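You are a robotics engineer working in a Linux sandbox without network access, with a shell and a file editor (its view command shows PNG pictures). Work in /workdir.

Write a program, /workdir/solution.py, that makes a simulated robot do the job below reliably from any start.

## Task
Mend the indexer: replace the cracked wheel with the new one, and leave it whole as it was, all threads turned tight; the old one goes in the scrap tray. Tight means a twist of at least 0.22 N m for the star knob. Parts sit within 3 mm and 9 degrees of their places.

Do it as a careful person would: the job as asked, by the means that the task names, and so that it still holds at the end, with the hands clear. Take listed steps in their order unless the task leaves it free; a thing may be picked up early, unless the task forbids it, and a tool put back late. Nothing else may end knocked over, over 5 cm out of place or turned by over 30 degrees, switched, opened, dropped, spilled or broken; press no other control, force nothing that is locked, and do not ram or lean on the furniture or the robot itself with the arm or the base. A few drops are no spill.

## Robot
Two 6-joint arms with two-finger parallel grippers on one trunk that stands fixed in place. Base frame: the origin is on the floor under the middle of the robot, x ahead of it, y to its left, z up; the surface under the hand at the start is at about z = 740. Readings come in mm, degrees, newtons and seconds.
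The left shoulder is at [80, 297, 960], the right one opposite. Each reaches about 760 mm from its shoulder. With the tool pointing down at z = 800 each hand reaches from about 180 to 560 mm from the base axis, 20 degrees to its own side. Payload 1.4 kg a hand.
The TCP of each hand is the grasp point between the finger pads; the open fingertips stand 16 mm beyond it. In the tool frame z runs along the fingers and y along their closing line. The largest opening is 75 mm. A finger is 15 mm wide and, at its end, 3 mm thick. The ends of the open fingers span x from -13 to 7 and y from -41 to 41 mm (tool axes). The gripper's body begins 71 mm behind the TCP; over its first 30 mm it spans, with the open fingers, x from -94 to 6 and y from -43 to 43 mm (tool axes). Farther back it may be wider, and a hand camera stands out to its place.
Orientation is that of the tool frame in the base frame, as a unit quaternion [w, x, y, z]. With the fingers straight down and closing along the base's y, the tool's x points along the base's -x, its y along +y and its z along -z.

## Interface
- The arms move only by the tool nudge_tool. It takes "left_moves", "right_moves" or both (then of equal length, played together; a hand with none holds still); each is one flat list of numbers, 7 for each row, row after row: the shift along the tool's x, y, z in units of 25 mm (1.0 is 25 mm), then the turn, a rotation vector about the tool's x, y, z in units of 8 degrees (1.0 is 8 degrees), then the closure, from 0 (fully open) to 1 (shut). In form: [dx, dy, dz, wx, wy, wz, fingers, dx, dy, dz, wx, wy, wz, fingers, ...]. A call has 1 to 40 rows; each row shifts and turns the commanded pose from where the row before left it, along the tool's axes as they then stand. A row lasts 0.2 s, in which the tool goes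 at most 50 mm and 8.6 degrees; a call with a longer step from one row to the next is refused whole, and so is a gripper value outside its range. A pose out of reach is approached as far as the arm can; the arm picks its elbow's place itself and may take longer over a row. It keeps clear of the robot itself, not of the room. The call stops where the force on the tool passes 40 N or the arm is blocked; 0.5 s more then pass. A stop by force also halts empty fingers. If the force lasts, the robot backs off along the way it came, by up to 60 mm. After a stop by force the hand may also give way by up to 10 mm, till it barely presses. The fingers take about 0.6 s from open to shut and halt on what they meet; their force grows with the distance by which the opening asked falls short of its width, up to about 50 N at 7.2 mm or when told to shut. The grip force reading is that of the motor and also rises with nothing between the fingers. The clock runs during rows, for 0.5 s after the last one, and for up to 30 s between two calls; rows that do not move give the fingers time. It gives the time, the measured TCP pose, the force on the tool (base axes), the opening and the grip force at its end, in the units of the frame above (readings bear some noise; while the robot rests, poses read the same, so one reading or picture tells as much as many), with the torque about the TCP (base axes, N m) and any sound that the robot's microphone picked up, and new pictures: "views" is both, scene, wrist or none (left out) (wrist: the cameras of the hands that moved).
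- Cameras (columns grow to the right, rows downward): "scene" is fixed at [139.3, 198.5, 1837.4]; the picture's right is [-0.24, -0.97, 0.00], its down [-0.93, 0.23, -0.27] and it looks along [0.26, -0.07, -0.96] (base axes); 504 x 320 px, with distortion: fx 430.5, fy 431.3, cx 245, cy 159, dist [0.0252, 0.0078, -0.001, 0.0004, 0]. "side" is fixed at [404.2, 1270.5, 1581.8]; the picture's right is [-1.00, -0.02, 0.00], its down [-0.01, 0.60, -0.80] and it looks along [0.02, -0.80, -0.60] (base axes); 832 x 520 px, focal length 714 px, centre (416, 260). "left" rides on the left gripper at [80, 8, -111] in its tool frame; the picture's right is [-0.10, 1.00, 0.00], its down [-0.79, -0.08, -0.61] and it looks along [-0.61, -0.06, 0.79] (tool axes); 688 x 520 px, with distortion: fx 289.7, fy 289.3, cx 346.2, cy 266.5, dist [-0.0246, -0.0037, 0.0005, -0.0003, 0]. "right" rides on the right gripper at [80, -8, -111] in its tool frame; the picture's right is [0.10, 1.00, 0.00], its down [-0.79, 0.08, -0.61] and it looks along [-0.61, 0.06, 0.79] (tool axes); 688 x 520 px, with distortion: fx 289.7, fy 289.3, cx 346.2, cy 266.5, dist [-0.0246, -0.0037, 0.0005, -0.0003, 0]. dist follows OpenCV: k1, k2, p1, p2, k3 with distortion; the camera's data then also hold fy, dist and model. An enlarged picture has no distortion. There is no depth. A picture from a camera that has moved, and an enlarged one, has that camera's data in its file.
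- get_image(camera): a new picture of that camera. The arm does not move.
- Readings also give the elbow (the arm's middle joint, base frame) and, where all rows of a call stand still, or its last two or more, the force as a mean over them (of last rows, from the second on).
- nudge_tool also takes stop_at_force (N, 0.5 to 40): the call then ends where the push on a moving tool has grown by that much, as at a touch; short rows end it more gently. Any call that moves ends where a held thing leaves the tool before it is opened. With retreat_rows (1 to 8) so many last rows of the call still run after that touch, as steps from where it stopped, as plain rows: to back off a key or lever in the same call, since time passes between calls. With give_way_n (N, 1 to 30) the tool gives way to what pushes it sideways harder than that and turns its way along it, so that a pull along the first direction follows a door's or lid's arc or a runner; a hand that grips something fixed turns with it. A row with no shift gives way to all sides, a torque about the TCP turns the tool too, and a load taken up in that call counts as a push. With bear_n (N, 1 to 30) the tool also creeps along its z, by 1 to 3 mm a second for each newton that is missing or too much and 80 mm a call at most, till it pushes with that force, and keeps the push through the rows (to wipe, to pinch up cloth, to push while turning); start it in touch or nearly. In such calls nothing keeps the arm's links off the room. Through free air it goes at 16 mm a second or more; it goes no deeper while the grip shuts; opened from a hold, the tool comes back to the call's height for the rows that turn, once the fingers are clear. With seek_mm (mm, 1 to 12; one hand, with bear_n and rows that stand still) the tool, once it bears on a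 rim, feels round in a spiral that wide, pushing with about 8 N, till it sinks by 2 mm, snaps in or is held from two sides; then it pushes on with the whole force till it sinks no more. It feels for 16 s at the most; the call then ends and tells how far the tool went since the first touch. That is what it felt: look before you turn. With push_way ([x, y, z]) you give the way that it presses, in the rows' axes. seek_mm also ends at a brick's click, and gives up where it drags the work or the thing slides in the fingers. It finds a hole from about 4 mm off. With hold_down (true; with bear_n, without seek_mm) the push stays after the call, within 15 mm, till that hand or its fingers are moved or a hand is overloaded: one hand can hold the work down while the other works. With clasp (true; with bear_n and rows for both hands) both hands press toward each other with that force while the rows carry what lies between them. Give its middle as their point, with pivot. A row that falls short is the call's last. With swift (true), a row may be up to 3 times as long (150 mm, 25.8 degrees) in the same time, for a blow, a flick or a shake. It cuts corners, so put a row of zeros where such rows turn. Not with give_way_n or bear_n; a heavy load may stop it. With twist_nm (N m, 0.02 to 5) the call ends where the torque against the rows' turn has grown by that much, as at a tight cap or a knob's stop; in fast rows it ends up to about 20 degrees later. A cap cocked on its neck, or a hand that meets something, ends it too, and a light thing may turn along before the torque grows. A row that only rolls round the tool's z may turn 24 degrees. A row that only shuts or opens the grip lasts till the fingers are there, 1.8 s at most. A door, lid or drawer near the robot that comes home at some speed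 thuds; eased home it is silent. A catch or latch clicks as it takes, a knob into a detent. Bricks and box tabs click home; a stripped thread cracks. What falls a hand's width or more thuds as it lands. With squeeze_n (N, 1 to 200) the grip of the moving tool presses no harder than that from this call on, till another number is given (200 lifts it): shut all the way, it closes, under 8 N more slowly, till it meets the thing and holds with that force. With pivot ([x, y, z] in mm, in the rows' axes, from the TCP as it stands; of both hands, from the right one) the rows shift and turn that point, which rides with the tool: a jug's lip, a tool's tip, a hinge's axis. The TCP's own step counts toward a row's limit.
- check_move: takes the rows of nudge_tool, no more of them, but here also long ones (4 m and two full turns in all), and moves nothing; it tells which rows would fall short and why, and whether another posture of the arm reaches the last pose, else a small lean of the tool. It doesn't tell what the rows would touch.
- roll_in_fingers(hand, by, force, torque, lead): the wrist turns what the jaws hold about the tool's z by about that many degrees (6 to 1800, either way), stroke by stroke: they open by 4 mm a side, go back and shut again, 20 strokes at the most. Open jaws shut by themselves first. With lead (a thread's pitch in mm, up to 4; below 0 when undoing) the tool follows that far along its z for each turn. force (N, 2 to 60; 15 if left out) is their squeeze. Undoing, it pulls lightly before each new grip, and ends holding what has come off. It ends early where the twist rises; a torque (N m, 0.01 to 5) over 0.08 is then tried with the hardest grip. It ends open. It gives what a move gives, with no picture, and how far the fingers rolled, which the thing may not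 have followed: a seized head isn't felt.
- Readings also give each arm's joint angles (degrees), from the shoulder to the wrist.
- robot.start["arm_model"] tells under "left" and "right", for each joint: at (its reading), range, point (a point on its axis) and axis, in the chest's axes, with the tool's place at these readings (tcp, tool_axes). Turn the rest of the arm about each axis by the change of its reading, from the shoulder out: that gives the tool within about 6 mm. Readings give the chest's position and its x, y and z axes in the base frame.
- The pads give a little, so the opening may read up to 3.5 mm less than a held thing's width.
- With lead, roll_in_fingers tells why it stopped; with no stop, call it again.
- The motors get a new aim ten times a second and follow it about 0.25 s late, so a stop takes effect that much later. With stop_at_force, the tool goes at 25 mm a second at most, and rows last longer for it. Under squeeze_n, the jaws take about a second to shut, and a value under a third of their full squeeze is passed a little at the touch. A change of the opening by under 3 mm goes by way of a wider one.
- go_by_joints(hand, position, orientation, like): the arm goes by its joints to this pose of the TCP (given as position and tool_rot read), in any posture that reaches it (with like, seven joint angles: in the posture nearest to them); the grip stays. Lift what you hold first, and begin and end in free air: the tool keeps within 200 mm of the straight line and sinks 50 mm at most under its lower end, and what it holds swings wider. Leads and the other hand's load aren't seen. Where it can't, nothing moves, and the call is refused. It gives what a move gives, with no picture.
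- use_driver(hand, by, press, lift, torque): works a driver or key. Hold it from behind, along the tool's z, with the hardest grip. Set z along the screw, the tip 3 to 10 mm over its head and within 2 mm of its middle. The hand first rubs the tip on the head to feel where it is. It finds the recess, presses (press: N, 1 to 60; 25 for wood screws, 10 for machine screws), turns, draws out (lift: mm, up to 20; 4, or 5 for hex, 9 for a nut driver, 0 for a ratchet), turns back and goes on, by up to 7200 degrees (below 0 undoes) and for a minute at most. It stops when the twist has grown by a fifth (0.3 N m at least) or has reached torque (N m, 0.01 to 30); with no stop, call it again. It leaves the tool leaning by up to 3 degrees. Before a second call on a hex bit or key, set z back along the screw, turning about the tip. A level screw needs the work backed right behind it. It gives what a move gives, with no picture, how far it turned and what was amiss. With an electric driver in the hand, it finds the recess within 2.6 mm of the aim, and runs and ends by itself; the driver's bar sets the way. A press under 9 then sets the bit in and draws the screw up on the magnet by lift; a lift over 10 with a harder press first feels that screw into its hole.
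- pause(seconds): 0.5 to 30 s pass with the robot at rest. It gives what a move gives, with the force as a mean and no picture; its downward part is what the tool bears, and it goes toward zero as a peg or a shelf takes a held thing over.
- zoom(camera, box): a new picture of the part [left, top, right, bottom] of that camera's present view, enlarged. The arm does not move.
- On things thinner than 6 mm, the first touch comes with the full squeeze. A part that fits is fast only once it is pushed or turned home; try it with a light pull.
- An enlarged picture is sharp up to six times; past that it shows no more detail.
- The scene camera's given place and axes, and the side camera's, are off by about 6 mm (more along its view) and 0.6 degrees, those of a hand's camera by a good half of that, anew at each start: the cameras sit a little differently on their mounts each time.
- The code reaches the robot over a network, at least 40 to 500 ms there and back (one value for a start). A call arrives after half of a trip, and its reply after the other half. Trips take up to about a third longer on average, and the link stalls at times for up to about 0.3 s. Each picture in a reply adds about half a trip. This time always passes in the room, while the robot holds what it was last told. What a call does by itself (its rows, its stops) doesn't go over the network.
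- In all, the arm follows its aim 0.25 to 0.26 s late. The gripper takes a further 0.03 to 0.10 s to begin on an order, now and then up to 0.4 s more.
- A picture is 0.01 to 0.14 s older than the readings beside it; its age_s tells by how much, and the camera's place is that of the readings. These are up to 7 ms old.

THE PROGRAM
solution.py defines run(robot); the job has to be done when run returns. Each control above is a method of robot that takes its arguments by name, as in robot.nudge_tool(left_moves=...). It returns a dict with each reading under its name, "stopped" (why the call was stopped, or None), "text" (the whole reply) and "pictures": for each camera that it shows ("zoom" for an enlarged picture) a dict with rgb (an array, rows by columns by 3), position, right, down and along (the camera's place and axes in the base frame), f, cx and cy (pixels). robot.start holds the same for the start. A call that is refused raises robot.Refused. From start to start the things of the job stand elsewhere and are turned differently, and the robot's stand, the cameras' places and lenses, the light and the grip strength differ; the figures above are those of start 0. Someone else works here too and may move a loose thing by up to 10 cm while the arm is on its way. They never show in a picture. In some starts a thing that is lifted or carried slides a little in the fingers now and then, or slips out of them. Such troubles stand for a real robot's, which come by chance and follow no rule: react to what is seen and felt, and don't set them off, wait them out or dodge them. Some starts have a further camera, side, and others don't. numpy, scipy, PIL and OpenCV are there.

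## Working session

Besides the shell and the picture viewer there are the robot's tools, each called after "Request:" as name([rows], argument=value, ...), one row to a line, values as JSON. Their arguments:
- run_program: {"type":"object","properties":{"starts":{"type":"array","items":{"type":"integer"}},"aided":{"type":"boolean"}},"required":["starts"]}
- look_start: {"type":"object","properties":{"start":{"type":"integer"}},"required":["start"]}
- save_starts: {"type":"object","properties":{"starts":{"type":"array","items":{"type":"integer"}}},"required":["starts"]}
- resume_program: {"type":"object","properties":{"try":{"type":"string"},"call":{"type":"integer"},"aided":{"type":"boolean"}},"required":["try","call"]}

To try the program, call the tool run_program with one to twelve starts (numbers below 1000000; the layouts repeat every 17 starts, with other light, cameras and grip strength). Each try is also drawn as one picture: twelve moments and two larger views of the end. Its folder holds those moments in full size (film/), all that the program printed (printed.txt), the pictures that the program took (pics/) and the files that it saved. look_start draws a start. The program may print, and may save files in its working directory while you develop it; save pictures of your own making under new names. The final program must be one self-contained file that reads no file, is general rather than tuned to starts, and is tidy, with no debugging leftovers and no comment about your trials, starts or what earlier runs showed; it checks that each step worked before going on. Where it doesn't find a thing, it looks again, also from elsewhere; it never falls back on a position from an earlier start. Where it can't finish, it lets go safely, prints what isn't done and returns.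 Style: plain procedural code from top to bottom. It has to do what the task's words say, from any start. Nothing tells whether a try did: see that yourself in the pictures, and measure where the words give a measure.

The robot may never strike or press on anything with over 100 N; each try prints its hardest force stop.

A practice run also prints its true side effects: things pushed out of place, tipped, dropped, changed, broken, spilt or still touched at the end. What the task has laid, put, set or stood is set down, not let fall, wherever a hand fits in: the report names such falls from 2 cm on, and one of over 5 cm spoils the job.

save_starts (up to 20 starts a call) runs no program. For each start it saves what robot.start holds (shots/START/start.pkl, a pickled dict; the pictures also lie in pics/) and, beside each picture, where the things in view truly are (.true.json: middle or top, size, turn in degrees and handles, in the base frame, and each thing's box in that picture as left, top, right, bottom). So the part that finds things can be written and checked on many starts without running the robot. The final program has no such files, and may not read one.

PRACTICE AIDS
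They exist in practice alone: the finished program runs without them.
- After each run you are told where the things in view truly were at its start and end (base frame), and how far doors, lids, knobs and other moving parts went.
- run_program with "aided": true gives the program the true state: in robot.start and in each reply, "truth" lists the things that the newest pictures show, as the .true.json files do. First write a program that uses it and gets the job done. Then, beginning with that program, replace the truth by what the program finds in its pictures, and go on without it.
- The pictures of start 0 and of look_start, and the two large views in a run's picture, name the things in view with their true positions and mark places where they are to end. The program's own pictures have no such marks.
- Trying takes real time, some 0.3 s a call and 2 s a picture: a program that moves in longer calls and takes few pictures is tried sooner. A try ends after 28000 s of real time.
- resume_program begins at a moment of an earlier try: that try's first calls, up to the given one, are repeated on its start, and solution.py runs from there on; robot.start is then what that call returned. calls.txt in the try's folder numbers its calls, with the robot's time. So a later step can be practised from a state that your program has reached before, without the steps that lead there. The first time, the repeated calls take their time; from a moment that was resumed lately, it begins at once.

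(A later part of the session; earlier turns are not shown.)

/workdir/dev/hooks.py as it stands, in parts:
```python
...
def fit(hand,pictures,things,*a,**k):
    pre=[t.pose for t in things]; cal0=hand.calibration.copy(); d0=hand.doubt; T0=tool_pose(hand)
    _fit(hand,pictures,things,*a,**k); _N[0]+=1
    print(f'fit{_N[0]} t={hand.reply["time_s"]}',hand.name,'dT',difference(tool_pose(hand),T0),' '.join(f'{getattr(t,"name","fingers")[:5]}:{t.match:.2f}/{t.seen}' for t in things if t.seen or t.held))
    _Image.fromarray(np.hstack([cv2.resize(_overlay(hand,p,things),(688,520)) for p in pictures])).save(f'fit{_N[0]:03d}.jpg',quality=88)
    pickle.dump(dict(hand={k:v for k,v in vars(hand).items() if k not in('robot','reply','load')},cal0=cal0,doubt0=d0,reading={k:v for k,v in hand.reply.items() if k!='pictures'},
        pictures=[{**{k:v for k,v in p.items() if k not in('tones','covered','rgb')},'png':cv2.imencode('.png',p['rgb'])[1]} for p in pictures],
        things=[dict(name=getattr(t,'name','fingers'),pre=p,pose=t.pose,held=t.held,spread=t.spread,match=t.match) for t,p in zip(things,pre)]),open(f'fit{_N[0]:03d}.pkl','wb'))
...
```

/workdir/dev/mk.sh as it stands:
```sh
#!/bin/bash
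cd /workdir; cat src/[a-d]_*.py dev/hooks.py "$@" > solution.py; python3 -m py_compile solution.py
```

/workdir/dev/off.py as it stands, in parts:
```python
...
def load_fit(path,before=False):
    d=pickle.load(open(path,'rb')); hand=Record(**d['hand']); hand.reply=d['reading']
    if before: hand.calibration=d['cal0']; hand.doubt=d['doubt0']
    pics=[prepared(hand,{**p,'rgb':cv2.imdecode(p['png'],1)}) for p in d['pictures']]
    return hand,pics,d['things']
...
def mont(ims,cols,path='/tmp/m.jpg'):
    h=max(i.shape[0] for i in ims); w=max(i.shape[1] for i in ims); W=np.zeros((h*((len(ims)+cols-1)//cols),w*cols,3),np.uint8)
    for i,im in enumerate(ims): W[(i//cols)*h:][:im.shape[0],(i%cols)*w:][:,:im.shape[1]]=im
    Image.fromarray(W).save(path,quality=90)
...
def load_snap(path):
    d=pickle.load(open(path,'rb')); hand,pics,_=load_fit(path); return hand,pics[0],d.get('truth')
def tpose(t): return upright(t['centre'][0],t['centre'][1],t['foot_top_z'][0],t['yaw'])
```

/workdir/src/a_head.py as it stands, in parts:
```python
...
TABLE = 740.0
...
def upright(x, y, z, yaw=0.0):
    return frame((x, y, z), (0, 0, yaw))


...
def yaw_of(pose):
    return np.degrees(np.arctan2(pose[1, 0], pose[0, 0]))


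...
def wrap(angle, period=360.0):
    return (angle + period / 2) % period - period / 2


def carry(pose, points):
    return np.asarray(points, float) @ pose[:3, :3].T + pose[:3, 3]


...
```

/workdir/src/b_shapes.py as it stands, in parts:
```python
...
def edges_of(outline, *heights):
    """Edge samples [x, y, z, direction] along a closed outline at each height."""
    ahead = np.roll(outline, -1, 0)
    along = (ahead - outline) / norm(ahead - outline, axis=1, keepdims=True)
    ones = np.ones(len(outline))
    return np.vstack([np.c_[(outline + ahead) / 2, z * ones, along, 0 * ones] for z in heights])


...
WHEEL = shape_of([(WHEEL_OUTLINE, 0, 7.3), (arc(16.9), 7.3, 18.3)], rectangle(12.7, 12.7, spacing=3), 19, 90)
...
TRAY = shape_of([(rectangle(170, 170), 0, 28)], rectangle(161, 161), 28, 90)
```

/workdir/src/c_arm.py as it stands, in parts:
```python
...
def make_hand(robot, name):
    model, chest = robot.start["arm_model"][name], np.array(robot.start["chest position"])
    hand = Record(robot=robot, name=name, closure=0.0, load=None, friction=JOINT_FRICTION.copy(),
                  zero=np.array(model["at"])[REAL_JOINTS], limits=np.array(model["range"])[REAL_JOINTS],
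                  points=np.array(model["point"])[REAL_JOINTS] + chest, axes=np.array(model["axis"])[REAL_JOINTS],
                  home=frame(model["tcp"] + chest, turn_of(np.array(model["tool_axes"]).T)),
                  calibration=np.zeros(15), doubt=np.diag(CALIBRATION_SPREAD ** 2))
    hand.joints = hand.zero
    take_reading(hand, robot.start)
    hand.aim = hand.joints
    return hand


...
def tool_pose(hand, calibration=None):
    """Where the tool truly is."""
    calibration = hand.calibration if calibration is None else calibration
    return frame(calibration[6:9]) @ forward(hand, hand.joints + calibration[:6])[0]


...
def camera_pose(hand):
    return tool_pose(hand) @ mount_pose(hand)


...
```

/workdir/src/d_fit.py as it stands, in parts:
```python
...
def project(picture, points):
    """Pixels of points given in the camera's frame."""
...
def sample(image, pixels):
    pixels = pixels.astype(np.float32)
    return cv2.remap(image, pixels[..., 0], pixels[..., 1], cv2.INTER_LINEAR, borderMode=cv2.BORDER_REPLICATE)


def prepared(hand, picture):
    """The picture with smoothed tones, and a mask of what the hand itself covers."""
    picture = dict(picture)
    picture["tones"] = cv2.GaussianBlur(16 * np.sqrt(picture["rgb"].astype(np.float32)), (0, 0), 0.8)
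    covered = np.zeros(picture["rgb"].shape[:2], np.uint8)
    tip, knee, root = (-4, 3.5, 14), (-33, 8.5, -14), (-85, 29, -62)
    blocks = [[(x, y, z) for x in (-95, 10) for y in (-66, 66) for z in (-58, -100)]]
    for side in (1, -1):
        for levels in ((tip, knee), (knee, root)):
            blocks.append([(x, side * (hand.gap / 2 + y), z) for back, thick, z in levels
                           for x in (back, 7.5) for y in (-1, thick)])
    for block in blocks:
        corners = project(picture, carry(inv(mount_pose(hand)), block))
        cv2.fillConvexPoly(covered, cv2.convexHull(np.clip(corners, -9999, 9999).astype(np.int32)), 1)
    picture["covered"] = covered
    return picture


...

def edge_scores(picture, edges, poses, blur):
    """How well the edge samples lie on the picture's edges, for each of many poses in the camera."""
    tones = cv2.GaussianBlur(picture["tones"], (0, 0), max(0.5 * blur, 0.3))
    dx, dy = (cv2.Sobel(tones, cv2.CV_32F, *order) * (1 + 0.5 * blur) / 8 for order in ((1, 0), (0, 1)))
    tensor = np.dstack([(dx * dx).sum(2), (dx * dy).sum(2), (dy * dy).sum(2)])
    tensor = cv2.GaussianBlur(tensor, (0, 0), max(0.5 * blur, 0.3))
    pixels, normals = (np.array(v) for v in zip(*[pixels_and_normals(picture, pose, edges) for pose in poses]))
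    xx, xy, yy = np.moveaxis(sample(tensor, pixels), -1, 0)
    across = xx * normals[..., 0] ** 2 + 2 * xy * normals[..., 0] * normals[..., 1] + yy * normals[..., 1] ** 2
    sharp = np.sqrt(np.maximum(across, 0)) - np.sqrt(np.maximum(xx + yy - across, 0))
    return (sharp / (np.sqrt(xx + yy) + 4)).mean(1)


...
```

View /tmp/m.jpg

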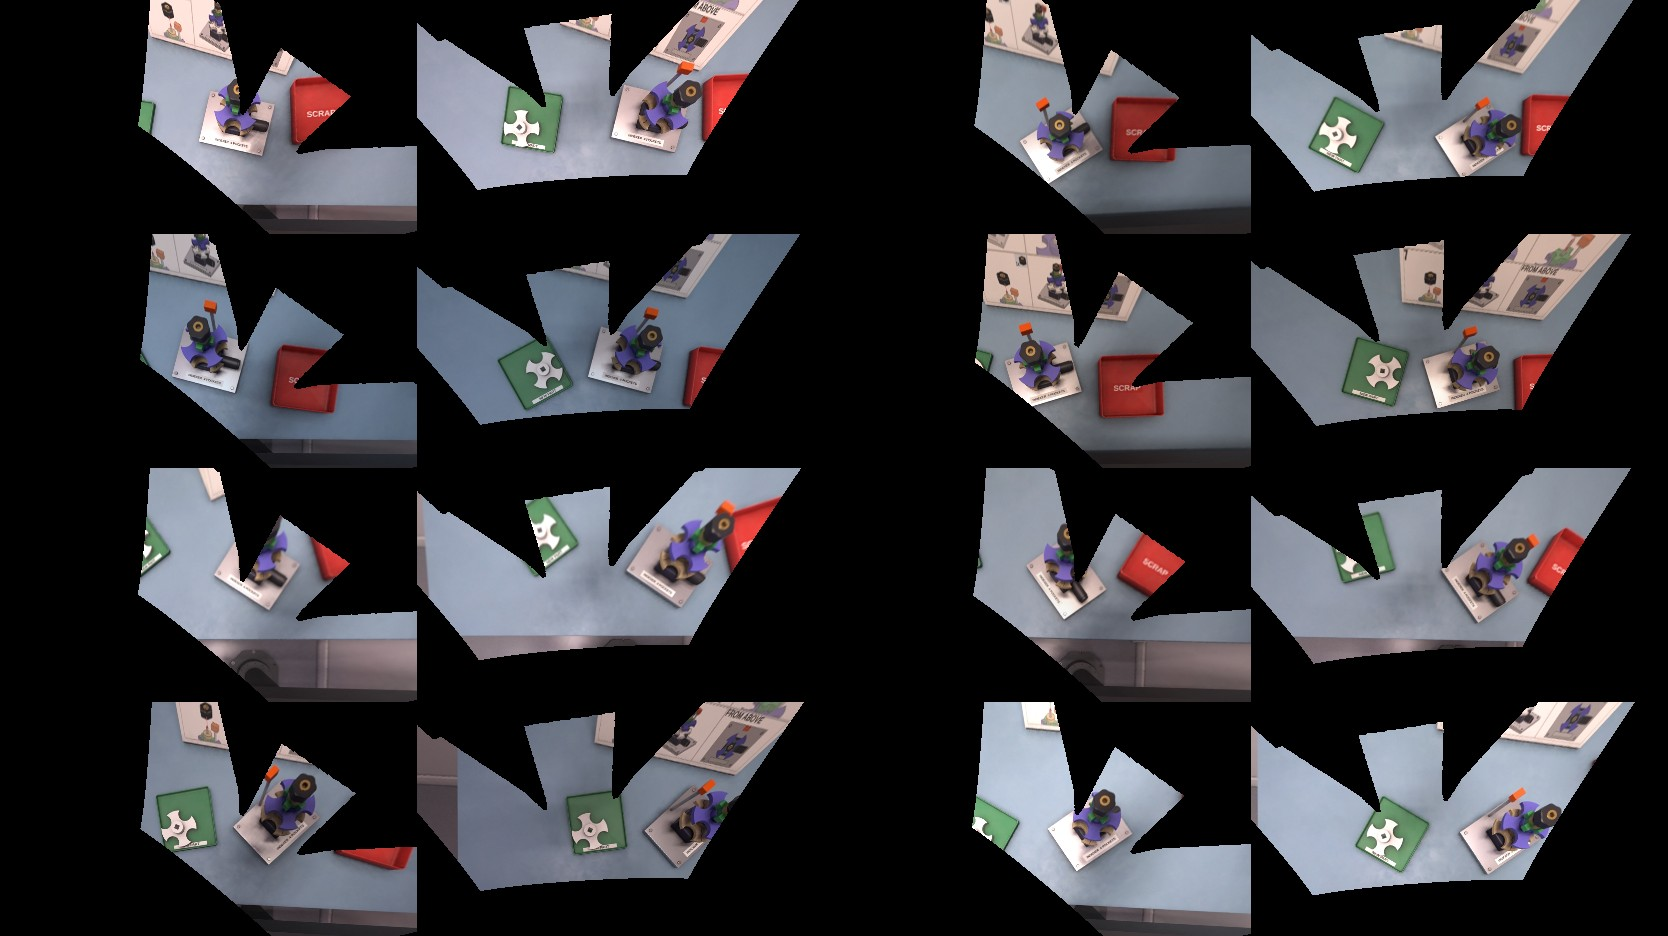

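```bash
cd /workdir; cat > /tmp/v.py <<'E'
exec(open('/workdir/dev/off.py').read())
def chroma(rgb):
    l=np.log(cv2.GaussianBlur(rgb.astype(np.float32),(0,0),1.5)+8); return np.dstack([l[...,0]-l[...,1],l[...,2]-l[...,1],l.mean(2)])
ims=[]; H=np.zeros((600,600,3)); N=np.zeros((600,600)); H2=H.copy(); N2=N.copy()
for d in sorted(glob.glob('/workdir/runs/01[12]_*')):
    row=[]
    for k in ('sv0','sv1','sv2','hover','right'):
        hand,pic,T=load_snap(d+f'/{k}.pkl'); C=chroma(pic['rgb']); ok=pic['covered']==0
        blue=ok&(C[...,0]<-.04)&(C[...,1]>0)&(C[...,1]-C[...,0]>.12)&(C[...,1]<.35); ref=np.median(C[blue],0); row.append(ref)
        for h,n,c in((H,N,C),(H2,N2,C-ref)):
            ij=np.clip((c[ok][:,:2]*250+[200,300]).astype(int),0,599); np.add.at(h,(ij[:,1],ij[:,0]),pic['rgb'][ok]); np.add.at(n,(ij[:,1],ij[:,0]),1)
        if k in('sv0','hover') and len(ims)<36 and int(d[-2:])%2:
            D=np.hypot(*(C-ref)[...,:2].transpose(2,0,1)); v=np.clip(D/.2,0,1)*255; v[~ok]=100
            ims+= [cv2.resize(pic['rgb'],None,fx=.36,fy=.36),cv2.resize(np.dstack([v]*3).astype(np.uint8),None,fx=.36,fy=.36)]
    print(d[-7:],*row)
mont(ims,8)
o=[]
for h,n in((H,N),(H2,N2)):
    im=(h/np.maximum(n,1)[...,None]); im=im/np.maximum(im.max(2,keepdims=True),1)*255*np.clip(np.log10(n+1)/3.5,0,1)[...,None]; im=im.astype(np.uint8); im[::25,::25]=255; im[300,:]=120; im[:,200]=120; o.append(im)
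mont(o,2,'/tmp/h.jpg')
E
python3 /tmp/v.py
```

```text
start17 [-0.04  0.09  5.03] [-0.04  0.08  5.15] [-0.04  0.08  5.22] [-0.04  0.09  5.05] [-0.07  0.1   4.98]
start18 [-0.05  0.08  4.98] [-0.05  0.09  5.02] [-0.05  0.09  4.98] [-0.05  0.08  4.92] [-0.04  0.09  4.68]
start19 [-0.06  0.07  4.83] [-0.06  0.08  5.03] [-0.06  0.08  4.87] [-0.06  0.07  4.88] [-0.05  0.08  4.64]
start20 [-0.15  0.15  4.3 ] [-0.16  0.15  4.33] [nan nan nan] [-0.12  0.12  4.44] [-0.04  0.09  4.88]
start21 [-0.14  0.15  4.83] [-0.14  0.15  4.83] [-0.13  0.15  4.95] [-0.14  0.15  4.81] [-0.07  0.1   4.67]
start22 [-0.08  0.13  4.98] [-0.08  0.13  5.06] [-0.07  0.13  5.08] [-0.08  0.13  4.94] [-0.06  0.12  5.09]
start23 [-0.06  0.07  4.75] [-0.05  0.08  4.91] [-0.05  0.08  4.95] [-0.05  0.07  4.69] [-0.07  0.07  4.83]
start24 [-0.07  0.06  5.13] [-0.07  0.07  5.15] [-0.06  0.07  5.08] [-0.07  0.06  5.09] [-0.05  0.08  4.78]
start25 [-0.06  0.09  5.21] [-0.06  0.1   5.16] [-0.06  0.1   5.22] [-0.06  0.09  5.14] [-0.04  0.08  4.79]
start26 [-0.08  0.11  4.96] [-0.08  0.11  5.04] [-0.07  0.12  4.98] [-0.08  0.11  5.06] [-0.06  0.09  4.8 ]
start27 [-0.05  0.08  4.93] [-0.05  0.09  5.07] [-0.05  0.08  5.09] [-0.05  0.08  4.85] [-0.05  0.09  5.  ]
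start28 [-0.14  0.12  3.93] [-0.05  0.07  4.99] [-0.05  0.07  4.85] [-0.09  0.1   4.22] [nan nan nan]
start29 [-0.06  0.11  4.89] [-0.06  0.12  4.83] [-0.06  0.12  4.84] [-0.06  0.1   4.85] [nan nan nan]
start30 [-0.06  0.12  5.02] [-0.06  0.12  4.92] [-0.05  0.12  5.03] [-0.05  0.11  4.86] [-0.06  0.12  4.65]
start31 [-0.06  0.08  5.25] [-0.06  0.09  5.25] [-0.06  0.09  5.24] [-0.06  0.08  5.24] [-0.04  0.08  4.81]
start32 [-0.04  0.09  4.9 ] [-0.04  0.08  4.91] [-0.04  0.09  5.03] [-0.04  0.09  4.82] [-0.08  0.12  4.82]
start33 [-0.05  0.09  5.19] [-0.05  0.09  5.35] [-0.05  0.09  5.24] [-0.05  0.08  5.24] [-0.05  0.09  4.84]
numpy/_core/fromnumeric.py:3860: RuntimeWarning: Mean of empty slice.
  return _methods._mean(a, axis=axis, dtype=dtype,
numpy/_core/_methods.py:136: RuntimeWarning: invalid value encountered in divide
  ret = um.true_divide(
/tmp/v.py:11: RuntimeWarning: invalid value encountered in cast
  ij=np.clip((c[ok][:,:2]*250+[200,300]).astype(int),0,599); np.add.at(h,(ij[:,1],ij[:,0]),pic['rgb'][ok]); np.add.at(n,(ij[:,1],ij[:,0]),1)
```

View /tmp/h.jpg

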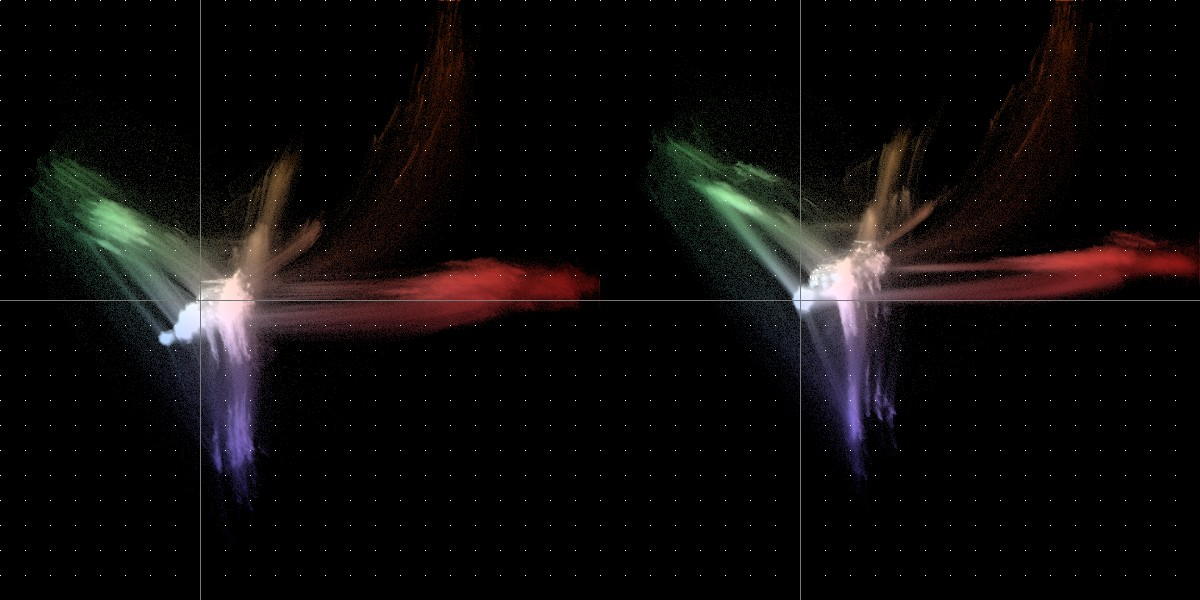

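```bash
cd /workdir; cat > /tmp/v2.py <<'E'
exec(open('/workdir/dev/off.py').read())
ims=[]
for d in sorted(glob.glob('/workdir/runs/01[12]_*'))[1:]:
    hand,pic,T=load_snap(d+f'/sv1.pkl'); ims.append(cv2.resize(pic['rgb'],None,fx=.55,fy=.55,interpolation=cv2.INTER_AREA))
mont(ims,4)
E
python3 /tmp/v2.py
```

```text
(no output)
```

View /tmp/m.jpg

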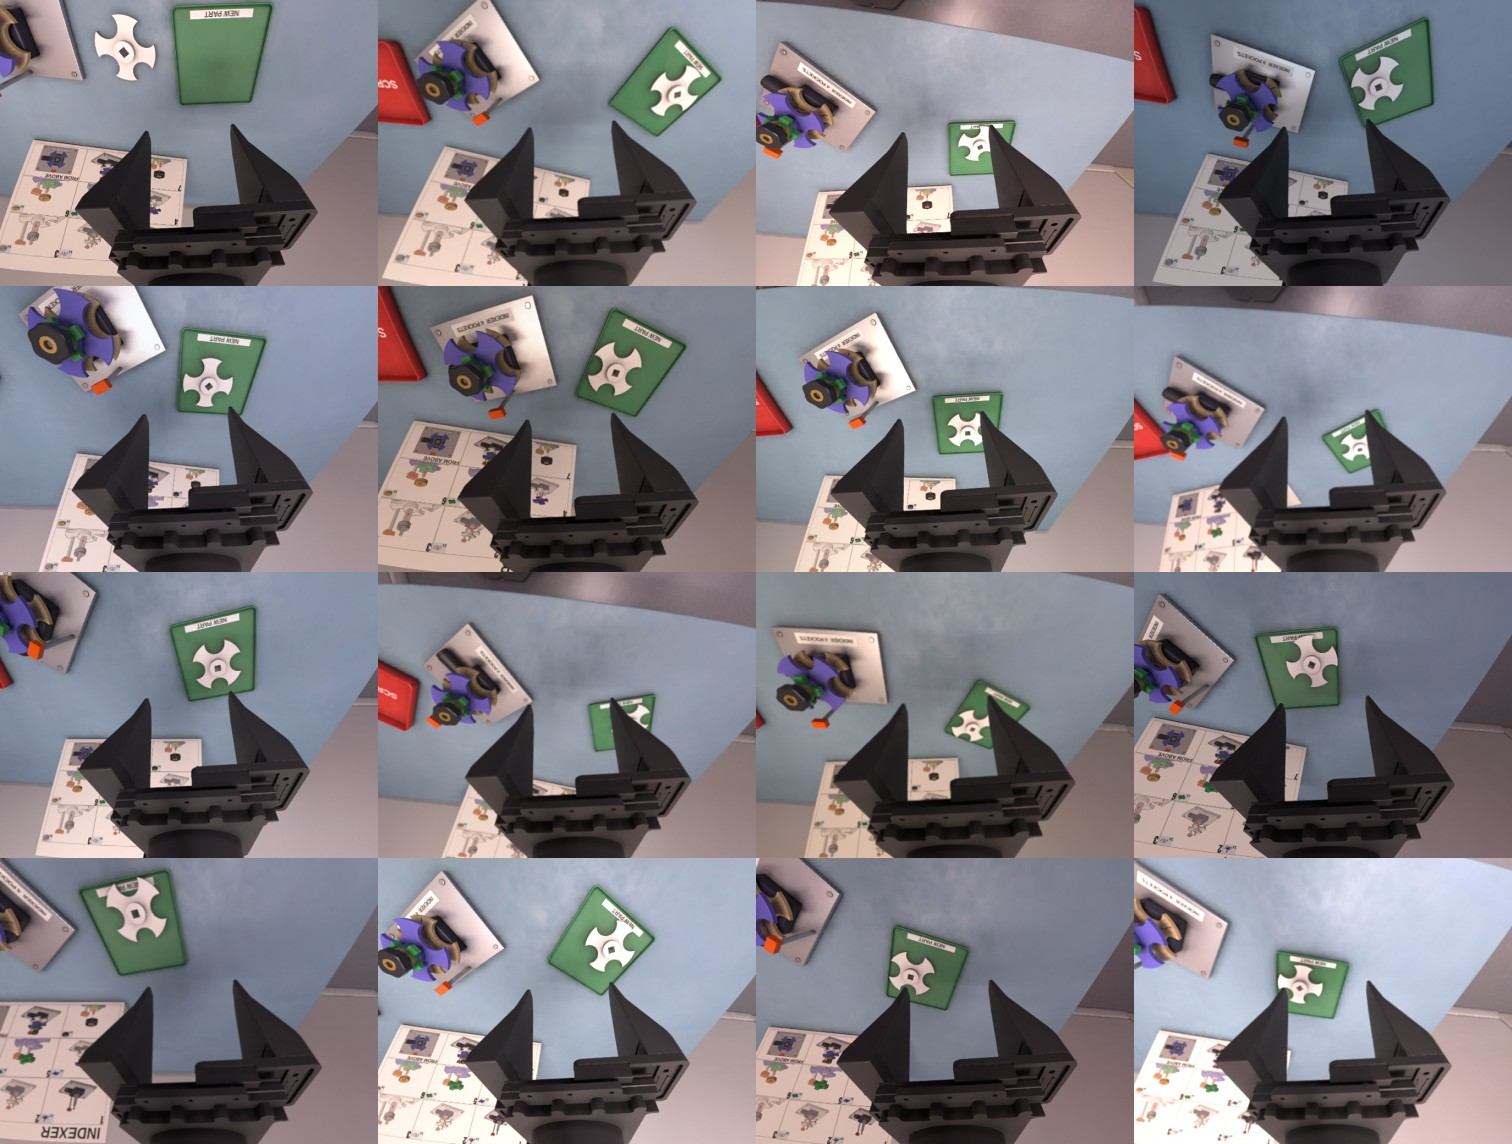

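```bash
cd /workdir; cat > /tmp/v.py <<'E'
exec(open('/workdir/dev/off.py').read())
def chroma(rgb):
    l=np.log(cv2.GaussianBlur(rgb.astype(np.float32),(0,0),1.2)+8); return np.dstack([l[...,0]-l[...,1],l[...,2]-l[...,1],l.mean(2)])
ims=[]
X,Y=np.meshgrid(np.arange(800,100,-4.),np.arange(850,-400,-4.),indexing='ij')
for d in sorted(glob.glob('/workdir/runs/01[12]_*'))[1:]:
    ref=None; M=np.full(X.shape,100,np.uint8)
    for k in ('sv1','sv0','sv2'):
        hand,pic,T=load_snap(d+f'/{k}.pkl'); C=chroma(pic['rgb']); cam=camera_pose(hand)
        P=carry(inv(cam),np.dstack([X,Y,0*X+TABLE])); uv=project(pic,P)
        c=sample(C,uv); ok=(P[...,2]>0)&(uv>0).all(2)&(uv<[688,520]).all(2)&(sample(pic['covered'],uv)==0)&(norm(P,axis=2)<650)
        near=ok&(norm(P,axis=2)<480)
        if ref is None:
            ref=np.median(c[near],0)
            for _ in range(3): ref=np.median(c[near&(norm((c-ref)[...,:2],axis=2)<.08)],0)
            print(d[-7:],ref)
        e=c-ref; D=norm(e[...,:2],axis=2)
        M[ok]=np.clip(D[ok]/.2,0,1)*255
    ims.append(cv2.applyColorMap(M,cv2.COLORMAP_TURBO)[...,::-1])
mont(ims,4)
E
python3 /tmp/v.py
```

```text
start18 [-0.05  0.08  5.03]
start19 [-0.06  0.07  5.02]
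start20 [-0.01  0.06  5.2 ]
start21 [-0.14  0.15  4.84]
start22 [-0.08  0.13  5.05]
start23 [-0.04  0.06  4.88]
start24 [-0.06  0.07  5.15]
start25 [-0.06  0.1   5.14]
start26 [-0.08  0.11  5.04]
start27 [-0.04  0.08  5.07]
start28 [-0.04  0.04  5.  ]
start29 [-0.06  0.12  4.83]
start30 [-0.05  0.12  4.92]
start31 [-0.06  0.08  5.24]
start32 [-0.02  0.1   4.92]
start33 [-0.05  0.09  5.37]
```

View /tmp/m.jpg

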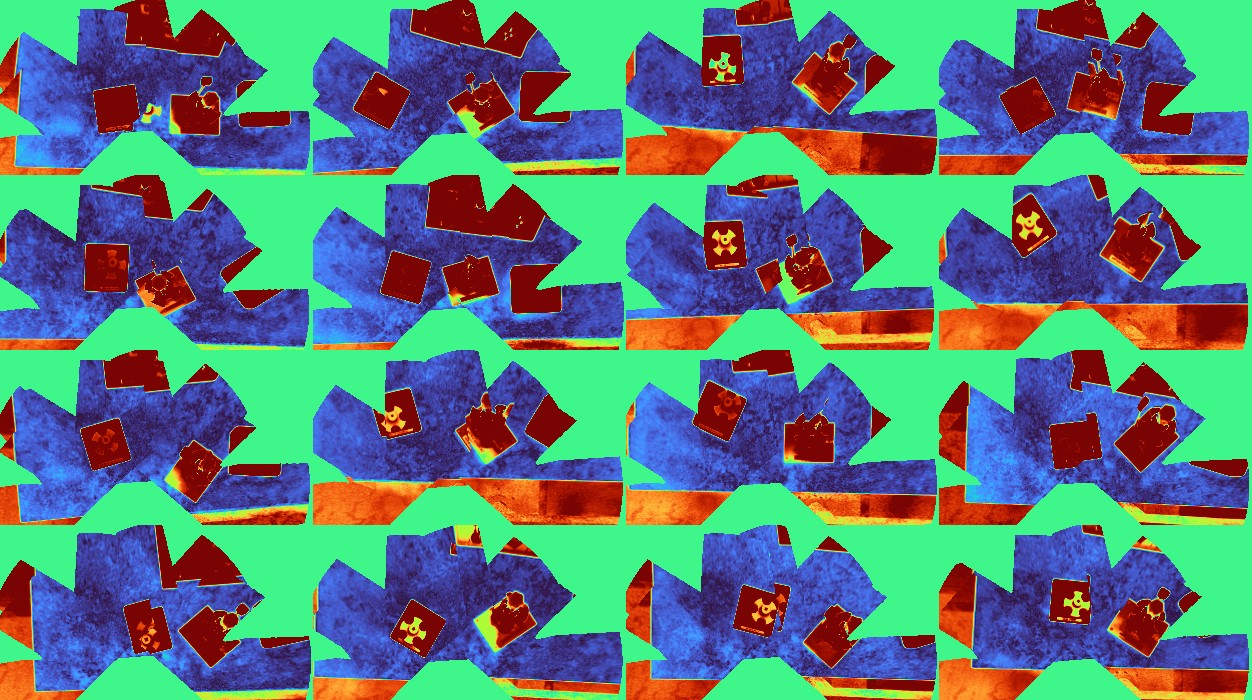

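```bash
cd /workdir; python3 - <<'E'
s=open('src/d_fit.py').read()
s=s.replace('''    """The picture with smoothed tones, and a mask of what the hand itself covers."""
    picture = dict(picture)
    picture["tones"] = cv2.GaussianBlur(16 * np.sqrt(picture["rgb"].astype(np.float32)), (0, 0), 0.8)
''','''    """The picture with smoothed tones, tints (log of red and blue to green, log brightness) and a hand mask."""
    picture = dict(picture)
    picture["tones"] = cv2.GaussianBlur(16 * np.sqrt(picture["rgb"].astype(np.float32)), (0, 0), 0.8)
    red, green, blue = np.moveaxis(np.log((picture["tones"] / 16) ** 2 + 8), -1, 0)
    picture["tints"] = np.dstack([red - green, blue - green, (red + green + blue) / 3])
''')
open('src/d_fit.py','w').write(s)
s=open('dev/hooks.py').read().replace("not in('tones','covered','rgb')","not in('tones','covered','rgb','tints')")
open('dev/hooks.py','w').write(s)
E
sed -i 's/\[a-d\]_/[a-z]_/' dev/off.py dev/mk.sh
cat > src/e_find.py <<'E'
# ---------------------------------------------------------------- finding things

# Tints relative to the table's, and how much they vary.
PURPLE = (0.22, 0.42, -0.15), (0.13, 0.18, 0.6)
RED = (1.15, -0.17, -0.55), (0.4, 0.2, 0.6)
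ORANGE = (0.95, -0.85, -0.2), (0.35, 0.4, 0.7)
GREEN = (-0.45, -0.5, -0.3), (0.22, 0.2, 0.6)
BRASS = (0.38, -0.6, -0.1), (0.17, 0.25, 0.6)
TAN = (0.22, -0.32, 0.2), (0.13, 0.14, 0.5)
WHITE = (0.13, -0.12, 0.42), (0.12, 0.1, 0.22)
GREY = (0.14, -0.06, -0.05), (0.08, 0.09, 0.4)
BLACK = (0.16, -0.07, -1.0), (0.16, 0.16, 0.45)

CELL = 4.0
CELLS = np.stack(np.meshgrid(np.arange(100, 860, CELL), np.arange(-560, 900, CELL)), -1)


def top_view(hand, picture, places, height):
    """Pixels of places on a level plane, and which of them the picture shows from near by."""
    points = carry(inv(camera_pose(hand)), np.insert(places, 2, height, axis=-1))
    pixels = project(picture, points)
    shown = (points[..., 2] > 0.45 * norm(points, axis=-1)) & (norm(points, axis=-1) < 620)
    shown &= (pixels > 1).all(-1) & (pixels < np.array(picture["rgb"].shape[1::-1]) - 2).all(-1)
    return pixels, shown & (sample(picture["covered"], pixels) == 0)


def table_tint(hand, picture):
    """Tint of the bare table: a hand's first picture fixes the hue, each picture the brightness."""
    pixels, shown = top_view(hand, picture, CELLS, TABLE)
    tints = sample(picture["tints"], pixels)[shown]
    if hand.hue is None:
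        dull = tints[norm(tints[:, :2], axis=1) < 0.35]
        hand.hue = np.median(dull[dull[:, 1] - dull[:, 0] >= np.median(dull[:, 1] - dull[:, 0]), :2], 0)
        for _ in range(3):
            hand.hue = np.median(dull[norm(dull[:, :2] - hand.hue, axis=1) < 0.08, :2], 0)
    bare = norm(tints[:, :2] - hand.hue, axis=1) < 0.06
    return np.r_[hand.hue, np.median(tints[bare if bare.any() else ~bare, 2])]


def likeness(hand, picture, colour):
    usual, spread = colour
    return np.exp(-0.5 * (((picture["tints"] - table_tint(hand, picture) - usual) / spread) ** 2).sum(2)).astype("f")


def sightings(hand, picture, thing, level, near, span):
    """The likeliest upright poses, with scores, of a thing standing on a level within span of a place."""
    shape = thing.shape
    cell = max(shape.radius / 22, 1.0)
    steps = np.arange(-span - shape.radius, span + shape.radius, cell)
    places = np.stack(np.meshgrid(steps, steps), -1) + near
    pixels, shown = top_view(hand, picture, places, level + shape.solids[0].top)
    shown = shown.astype(np.float32)
    coloured = sample(likeness(hand, picture, thing.colour), pixels) * shown
    xx, xy, yy = np.moveaxis(edge_tensor(sample(picture["tones"], pixels), 2.0), -1, 0)
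    fade = cv2.erode(shown, np.ones((5, 5))) / (xx + yy + 5 * np.sqrt(xx + yy) + 1e-3)
    middle = int(shape.radius * 1.3 / cell)
    best, best_yaw = np.zeros(shown.shape), np.zeros(shown.shape)
    for yaw in np.arange(0, max(shape.period, 1), 6.0):
        turn = upright(0, 0, 0, yaw)[:2, :2].T / cell
        outline, hole = (line @ turn + middle for line in (shape.solids[0].outline, shape.hole))
        inside, along, across = np.zeros((3, 2 * middle + 1, 2 * middle + 1), np.float32)
        cv2.fillPoly(inside, [np.round(outline).astype(np.int32)], 1)
        around = cv2.dilate(inside, np.ones((9, 9))) - inside
        if thing.colour is not RED:
            cv2.fillPoly(inside, [np.round(hole).astype(np.int32)], 0)
        rim = edges_of(outline, 0)
        columns, rows = np.round(rim[:, :2]).astype(int).T
        along[rows, columns], across[rows, columns] = rim[:, 4] ** 2 - rim[:, 3] ** 2, -2 * rim[:, 3] * rim[:, 4]
        edged = cv2.filter2D((xx - yy) * fade, -1, along) + cv2.filter2D(2 * xy * fade, -1, across)
        filled, spilt = (cv2.filter2D(coloured, -1, area) / np.maximum(cv2.filter2D(shown, -1, area), 0.6 * area.sum())
                         for area in (inside, around))
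        score = np.sqrt(np.maximum(filled, 0)) * (filled - spilt + edged / len(rim))
        best, best_yaw = np.maximum(best, score), np.where(score > best, yaw, best_yaw)
    found = []
    for _ in range(3):
        peak = np.unravel_index(np.argmax(best), best.shape)
        found.append((best[peak], upright(*places[peak], level, best_yaw[peak])))
        best[norm(places - places[peak], axis=-1) < shape.radius] = 0
    return found


E
python3 - <<'E'
s=open('/workdir/src/d_fit.py').read()
s=s.replace('''def edge_scores(picture, edges, poses, blur):
    """How well the edge samples lie on the picture's edges, for each of many poses in the camera."""
    tones = cv2.GaussianBlur(picture["tones"], (0, 0), max(0.5 * blur, 0.3))
    dx, dy = (cv2.Sobel(tones, cv2.CV_32F, *order) * (1 + 0.5 * blur) / 8 for order in ((1, 0), (0, 1)))
    tensor = np.dstack([(dx * dx).sum(2), (dx * dy).sum(2), (dy * dy).sum(2)])
    tensor = cv2.GaussianBlur(tensor, (0, 0), max(0.5 * blur, 0.3))
''','''def edge_tensor(tones, blur):
    """Smoothed products xx, xy and yy of the slopes of the tones."""
    sigma = max(0.5 * blur, 0.3)
    tones = cv2.GaussianBlur(tones, (0, 0), sigma)
    dx, dy = (cv2.Sobel(tones, cv2.CV_32F, *order) * (1 + sigma) / 8 for order in ((1, 0), (0, 1)))
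    return cv2.GaussianBlur(np.dstack([(dx * dx).sum(2), (dx * dy).sum(2), (dy * dy).sum(2)]), (0, 0), sigma)


def edge_scores(picture, edges, poses, blur):
    """How well the edge samples lie on the picture's edges, for each of many poses in the camera."""
    tensor = edge_tensor(picture["tones"], blur)
''')
open('/workdir/src/d_fit.py','w').write(s)
s=open('/workdir/src/c_arm.py').read().replace("closure=0.0, load=None,","closure=0.0, load=None, hue=None,")
open('/workdir/src/c_arm.py','w').write(s)
s=open('/workdir/dev/off.py').read().replace("hand=Record(**d['hand']);","hand=Record(**{'hue':None,**d['hand']});")
open('/workdir/dev/off.py','w').write(s)
E
cat > /tmp/v.py <<'E'
exec(open('/workdir/dev/off.py').read())
import time
for d in sorted(glob.glob('/workdir/runs/01[12]_*')):
    hue=None; out=[]; t0=time.time()
    for k in ('sv0','sv1'):
        hand,pic,T=load_snap(d+f'/{k}.pkl'); hand.hue=hue
        for n,sh,col,lev in [('pocket wheel',WHEEL,PURPLE,821),('new wheel',WHEEL,WHITE,744),('scrap tray',TRAY,RED,740)]:
            if (k,n) in(('sv0','new wheel'),('sv1','scrap tray')): continue
            S=sightings(hand,pic,Record(shape=sh,colour=col),lev,tool_pose(hand)[:2,3],400); t=tpose(T[n])
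            out.append(f'{n[:3]} {S[0][0]:.2f}/{S[1][0]:.2f} d{norm(S[0][1][:2,3]-t[:2,3]):3.0f} y{wrap(yaw_of(S[0][1])-yaw_of(t),90):3.0f}')
        hue=hand.hue
    print(d[-2:],hue,' | '.join(out),round(time.time()-t0,1))
E
python3 /tmp/v.py
```

```text
17 [-0.03  0.09] poc 0.74/0.18 d 15 y  2 | scr 0.99/0.08 d 21 y  4 | poc 0.50/0.17 d 10 y  2 | new 0.94/0.29 d 12 y  3 5.5
18 [-0.05  0.08] poc 0.45/0.14 d 14 y  1 | scr 0.56/0.20 d 42 y  3 | poc 0.09/0.09 d 35 y-41 | new 1.27/0.45 d 17 y -3 5.4
19 [-0.06  0.07] poc 0.55/0.17 d  6 y  1 | scr 1.24/0.14 d 15 y  5 | poc 0.59/0.14 d 15 y  1 | new 1.25/0.36 d 13 y  5 4.5
20 [-0.01  0.06] poc 0.36/0.15 d 27 y  1 | scr 0.29/0.11 d 19 y-22 | poc 0.48/0.17 d 11 y -5 | new 0.54/0.27 d 25 y -6 5.2
21 [-0.14  0.15] poc 0.63/0.21 d  5 y  3 | scr 1.27/0.13 d  3 y  1 | poc 0.53/0.17 d  5 y -3 | new 1.37/0.34 d  7 y -2 4.6
22 [-0.08  0.13] poc 0.53/0.19 d 15 y  2 | scr 0.72/0.15 d 24 y -3 | poc 0.58/0.22 d 10 y -4 | new 1.25/0.41 d  9 y -2 4.8
23 [-0.05  0.06] poc 0.72/0.18 d  3 y  3 | scr 1.29/0.07 d  3 y -1 | poc 0.66/0.19 d  5 y  3 | new 1.27/0.44 d  3 y -2 5.4
24 [-0.06  0.06] poc 0.54/0.20 d 19 y  1 | scr 0.40/0.07 d 40 y -1 | poc 0.60/0.18 d 24 y  1 | new 0.91/0.32 d 34 y  1 5.3
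25 [-0.06  0.09] poc 0.40/0.18 d 21 y -2 | scr 0.21/0.06 d 24 y  1 | poc 0.46/0.17 d 12 y -2 | new 0.88/0.15 d 23 y -1 5.0
26 [-0.08  0.11] poc 0.54/0.18 d  5 y  5 | scr 0.58/0.14 d 27 y  8 | poc 0.41/0.17 d 28 y  5 | new 1.19/0.41 d  7 y  6 4.5
27 [-0.04  0.07] poc 0.48/0.19 d  9 y -1 | scr 0.98/0.11 d 11 y -0 | poc 0.58/0.19 d 10 y -1 | new 0.25/0.20 d 24 y 36 5.2
28 [-0.04  0.04] poc 0.74/0.17 d 12 y  0 | scr 0.12/0.10 d 75 y-17 | poc 0.52/0.20 d  5 y  0 | new 1.24/0.36 d 14 y  0 5.4
29 [-0.06  0.1 ] poc 0.44/0.17 d 19 y -3 | scr 0.35/0.05 d 57 y-15 | poc 0.46/0.14 d 10 y -3 | new 1.24/0.42 d 11 y -2 4.7
30 [-0.06  0.11] poc 0.43/0.12 d  5 y  3 | scr 0.18/0.08 d 15 y  1 | poc 0.07/0.06 d262 y-27 | new 1.25/0.40 d 11 y  3 4.5
31 [-0.06  0.08] poc 0.46/0.12 d 14 y -1 | scr 0.05/0.04 d355 y 27 | poc 0.57/0.17 d 10 y -7 | new 0.99/0.18 d 12 y  1 5.5
32 [-0.03  0.08] poc 0.43/0.14 d 16 y -1 | scr 0.19/0.12 d 13 y -2 | poc 0.16/0.10 d 45 y-43 | new 1.21/0.27 d 14 y  1 5.4
33 [-0.05  0.09] poc 0.52/0.13 d  5 y -4 | scr 0.13/0.07 d105 y-27 | poc 0.45/0.13 d 18 y -4 | new 0.51/0.10 d  9 y -2 4.5
```

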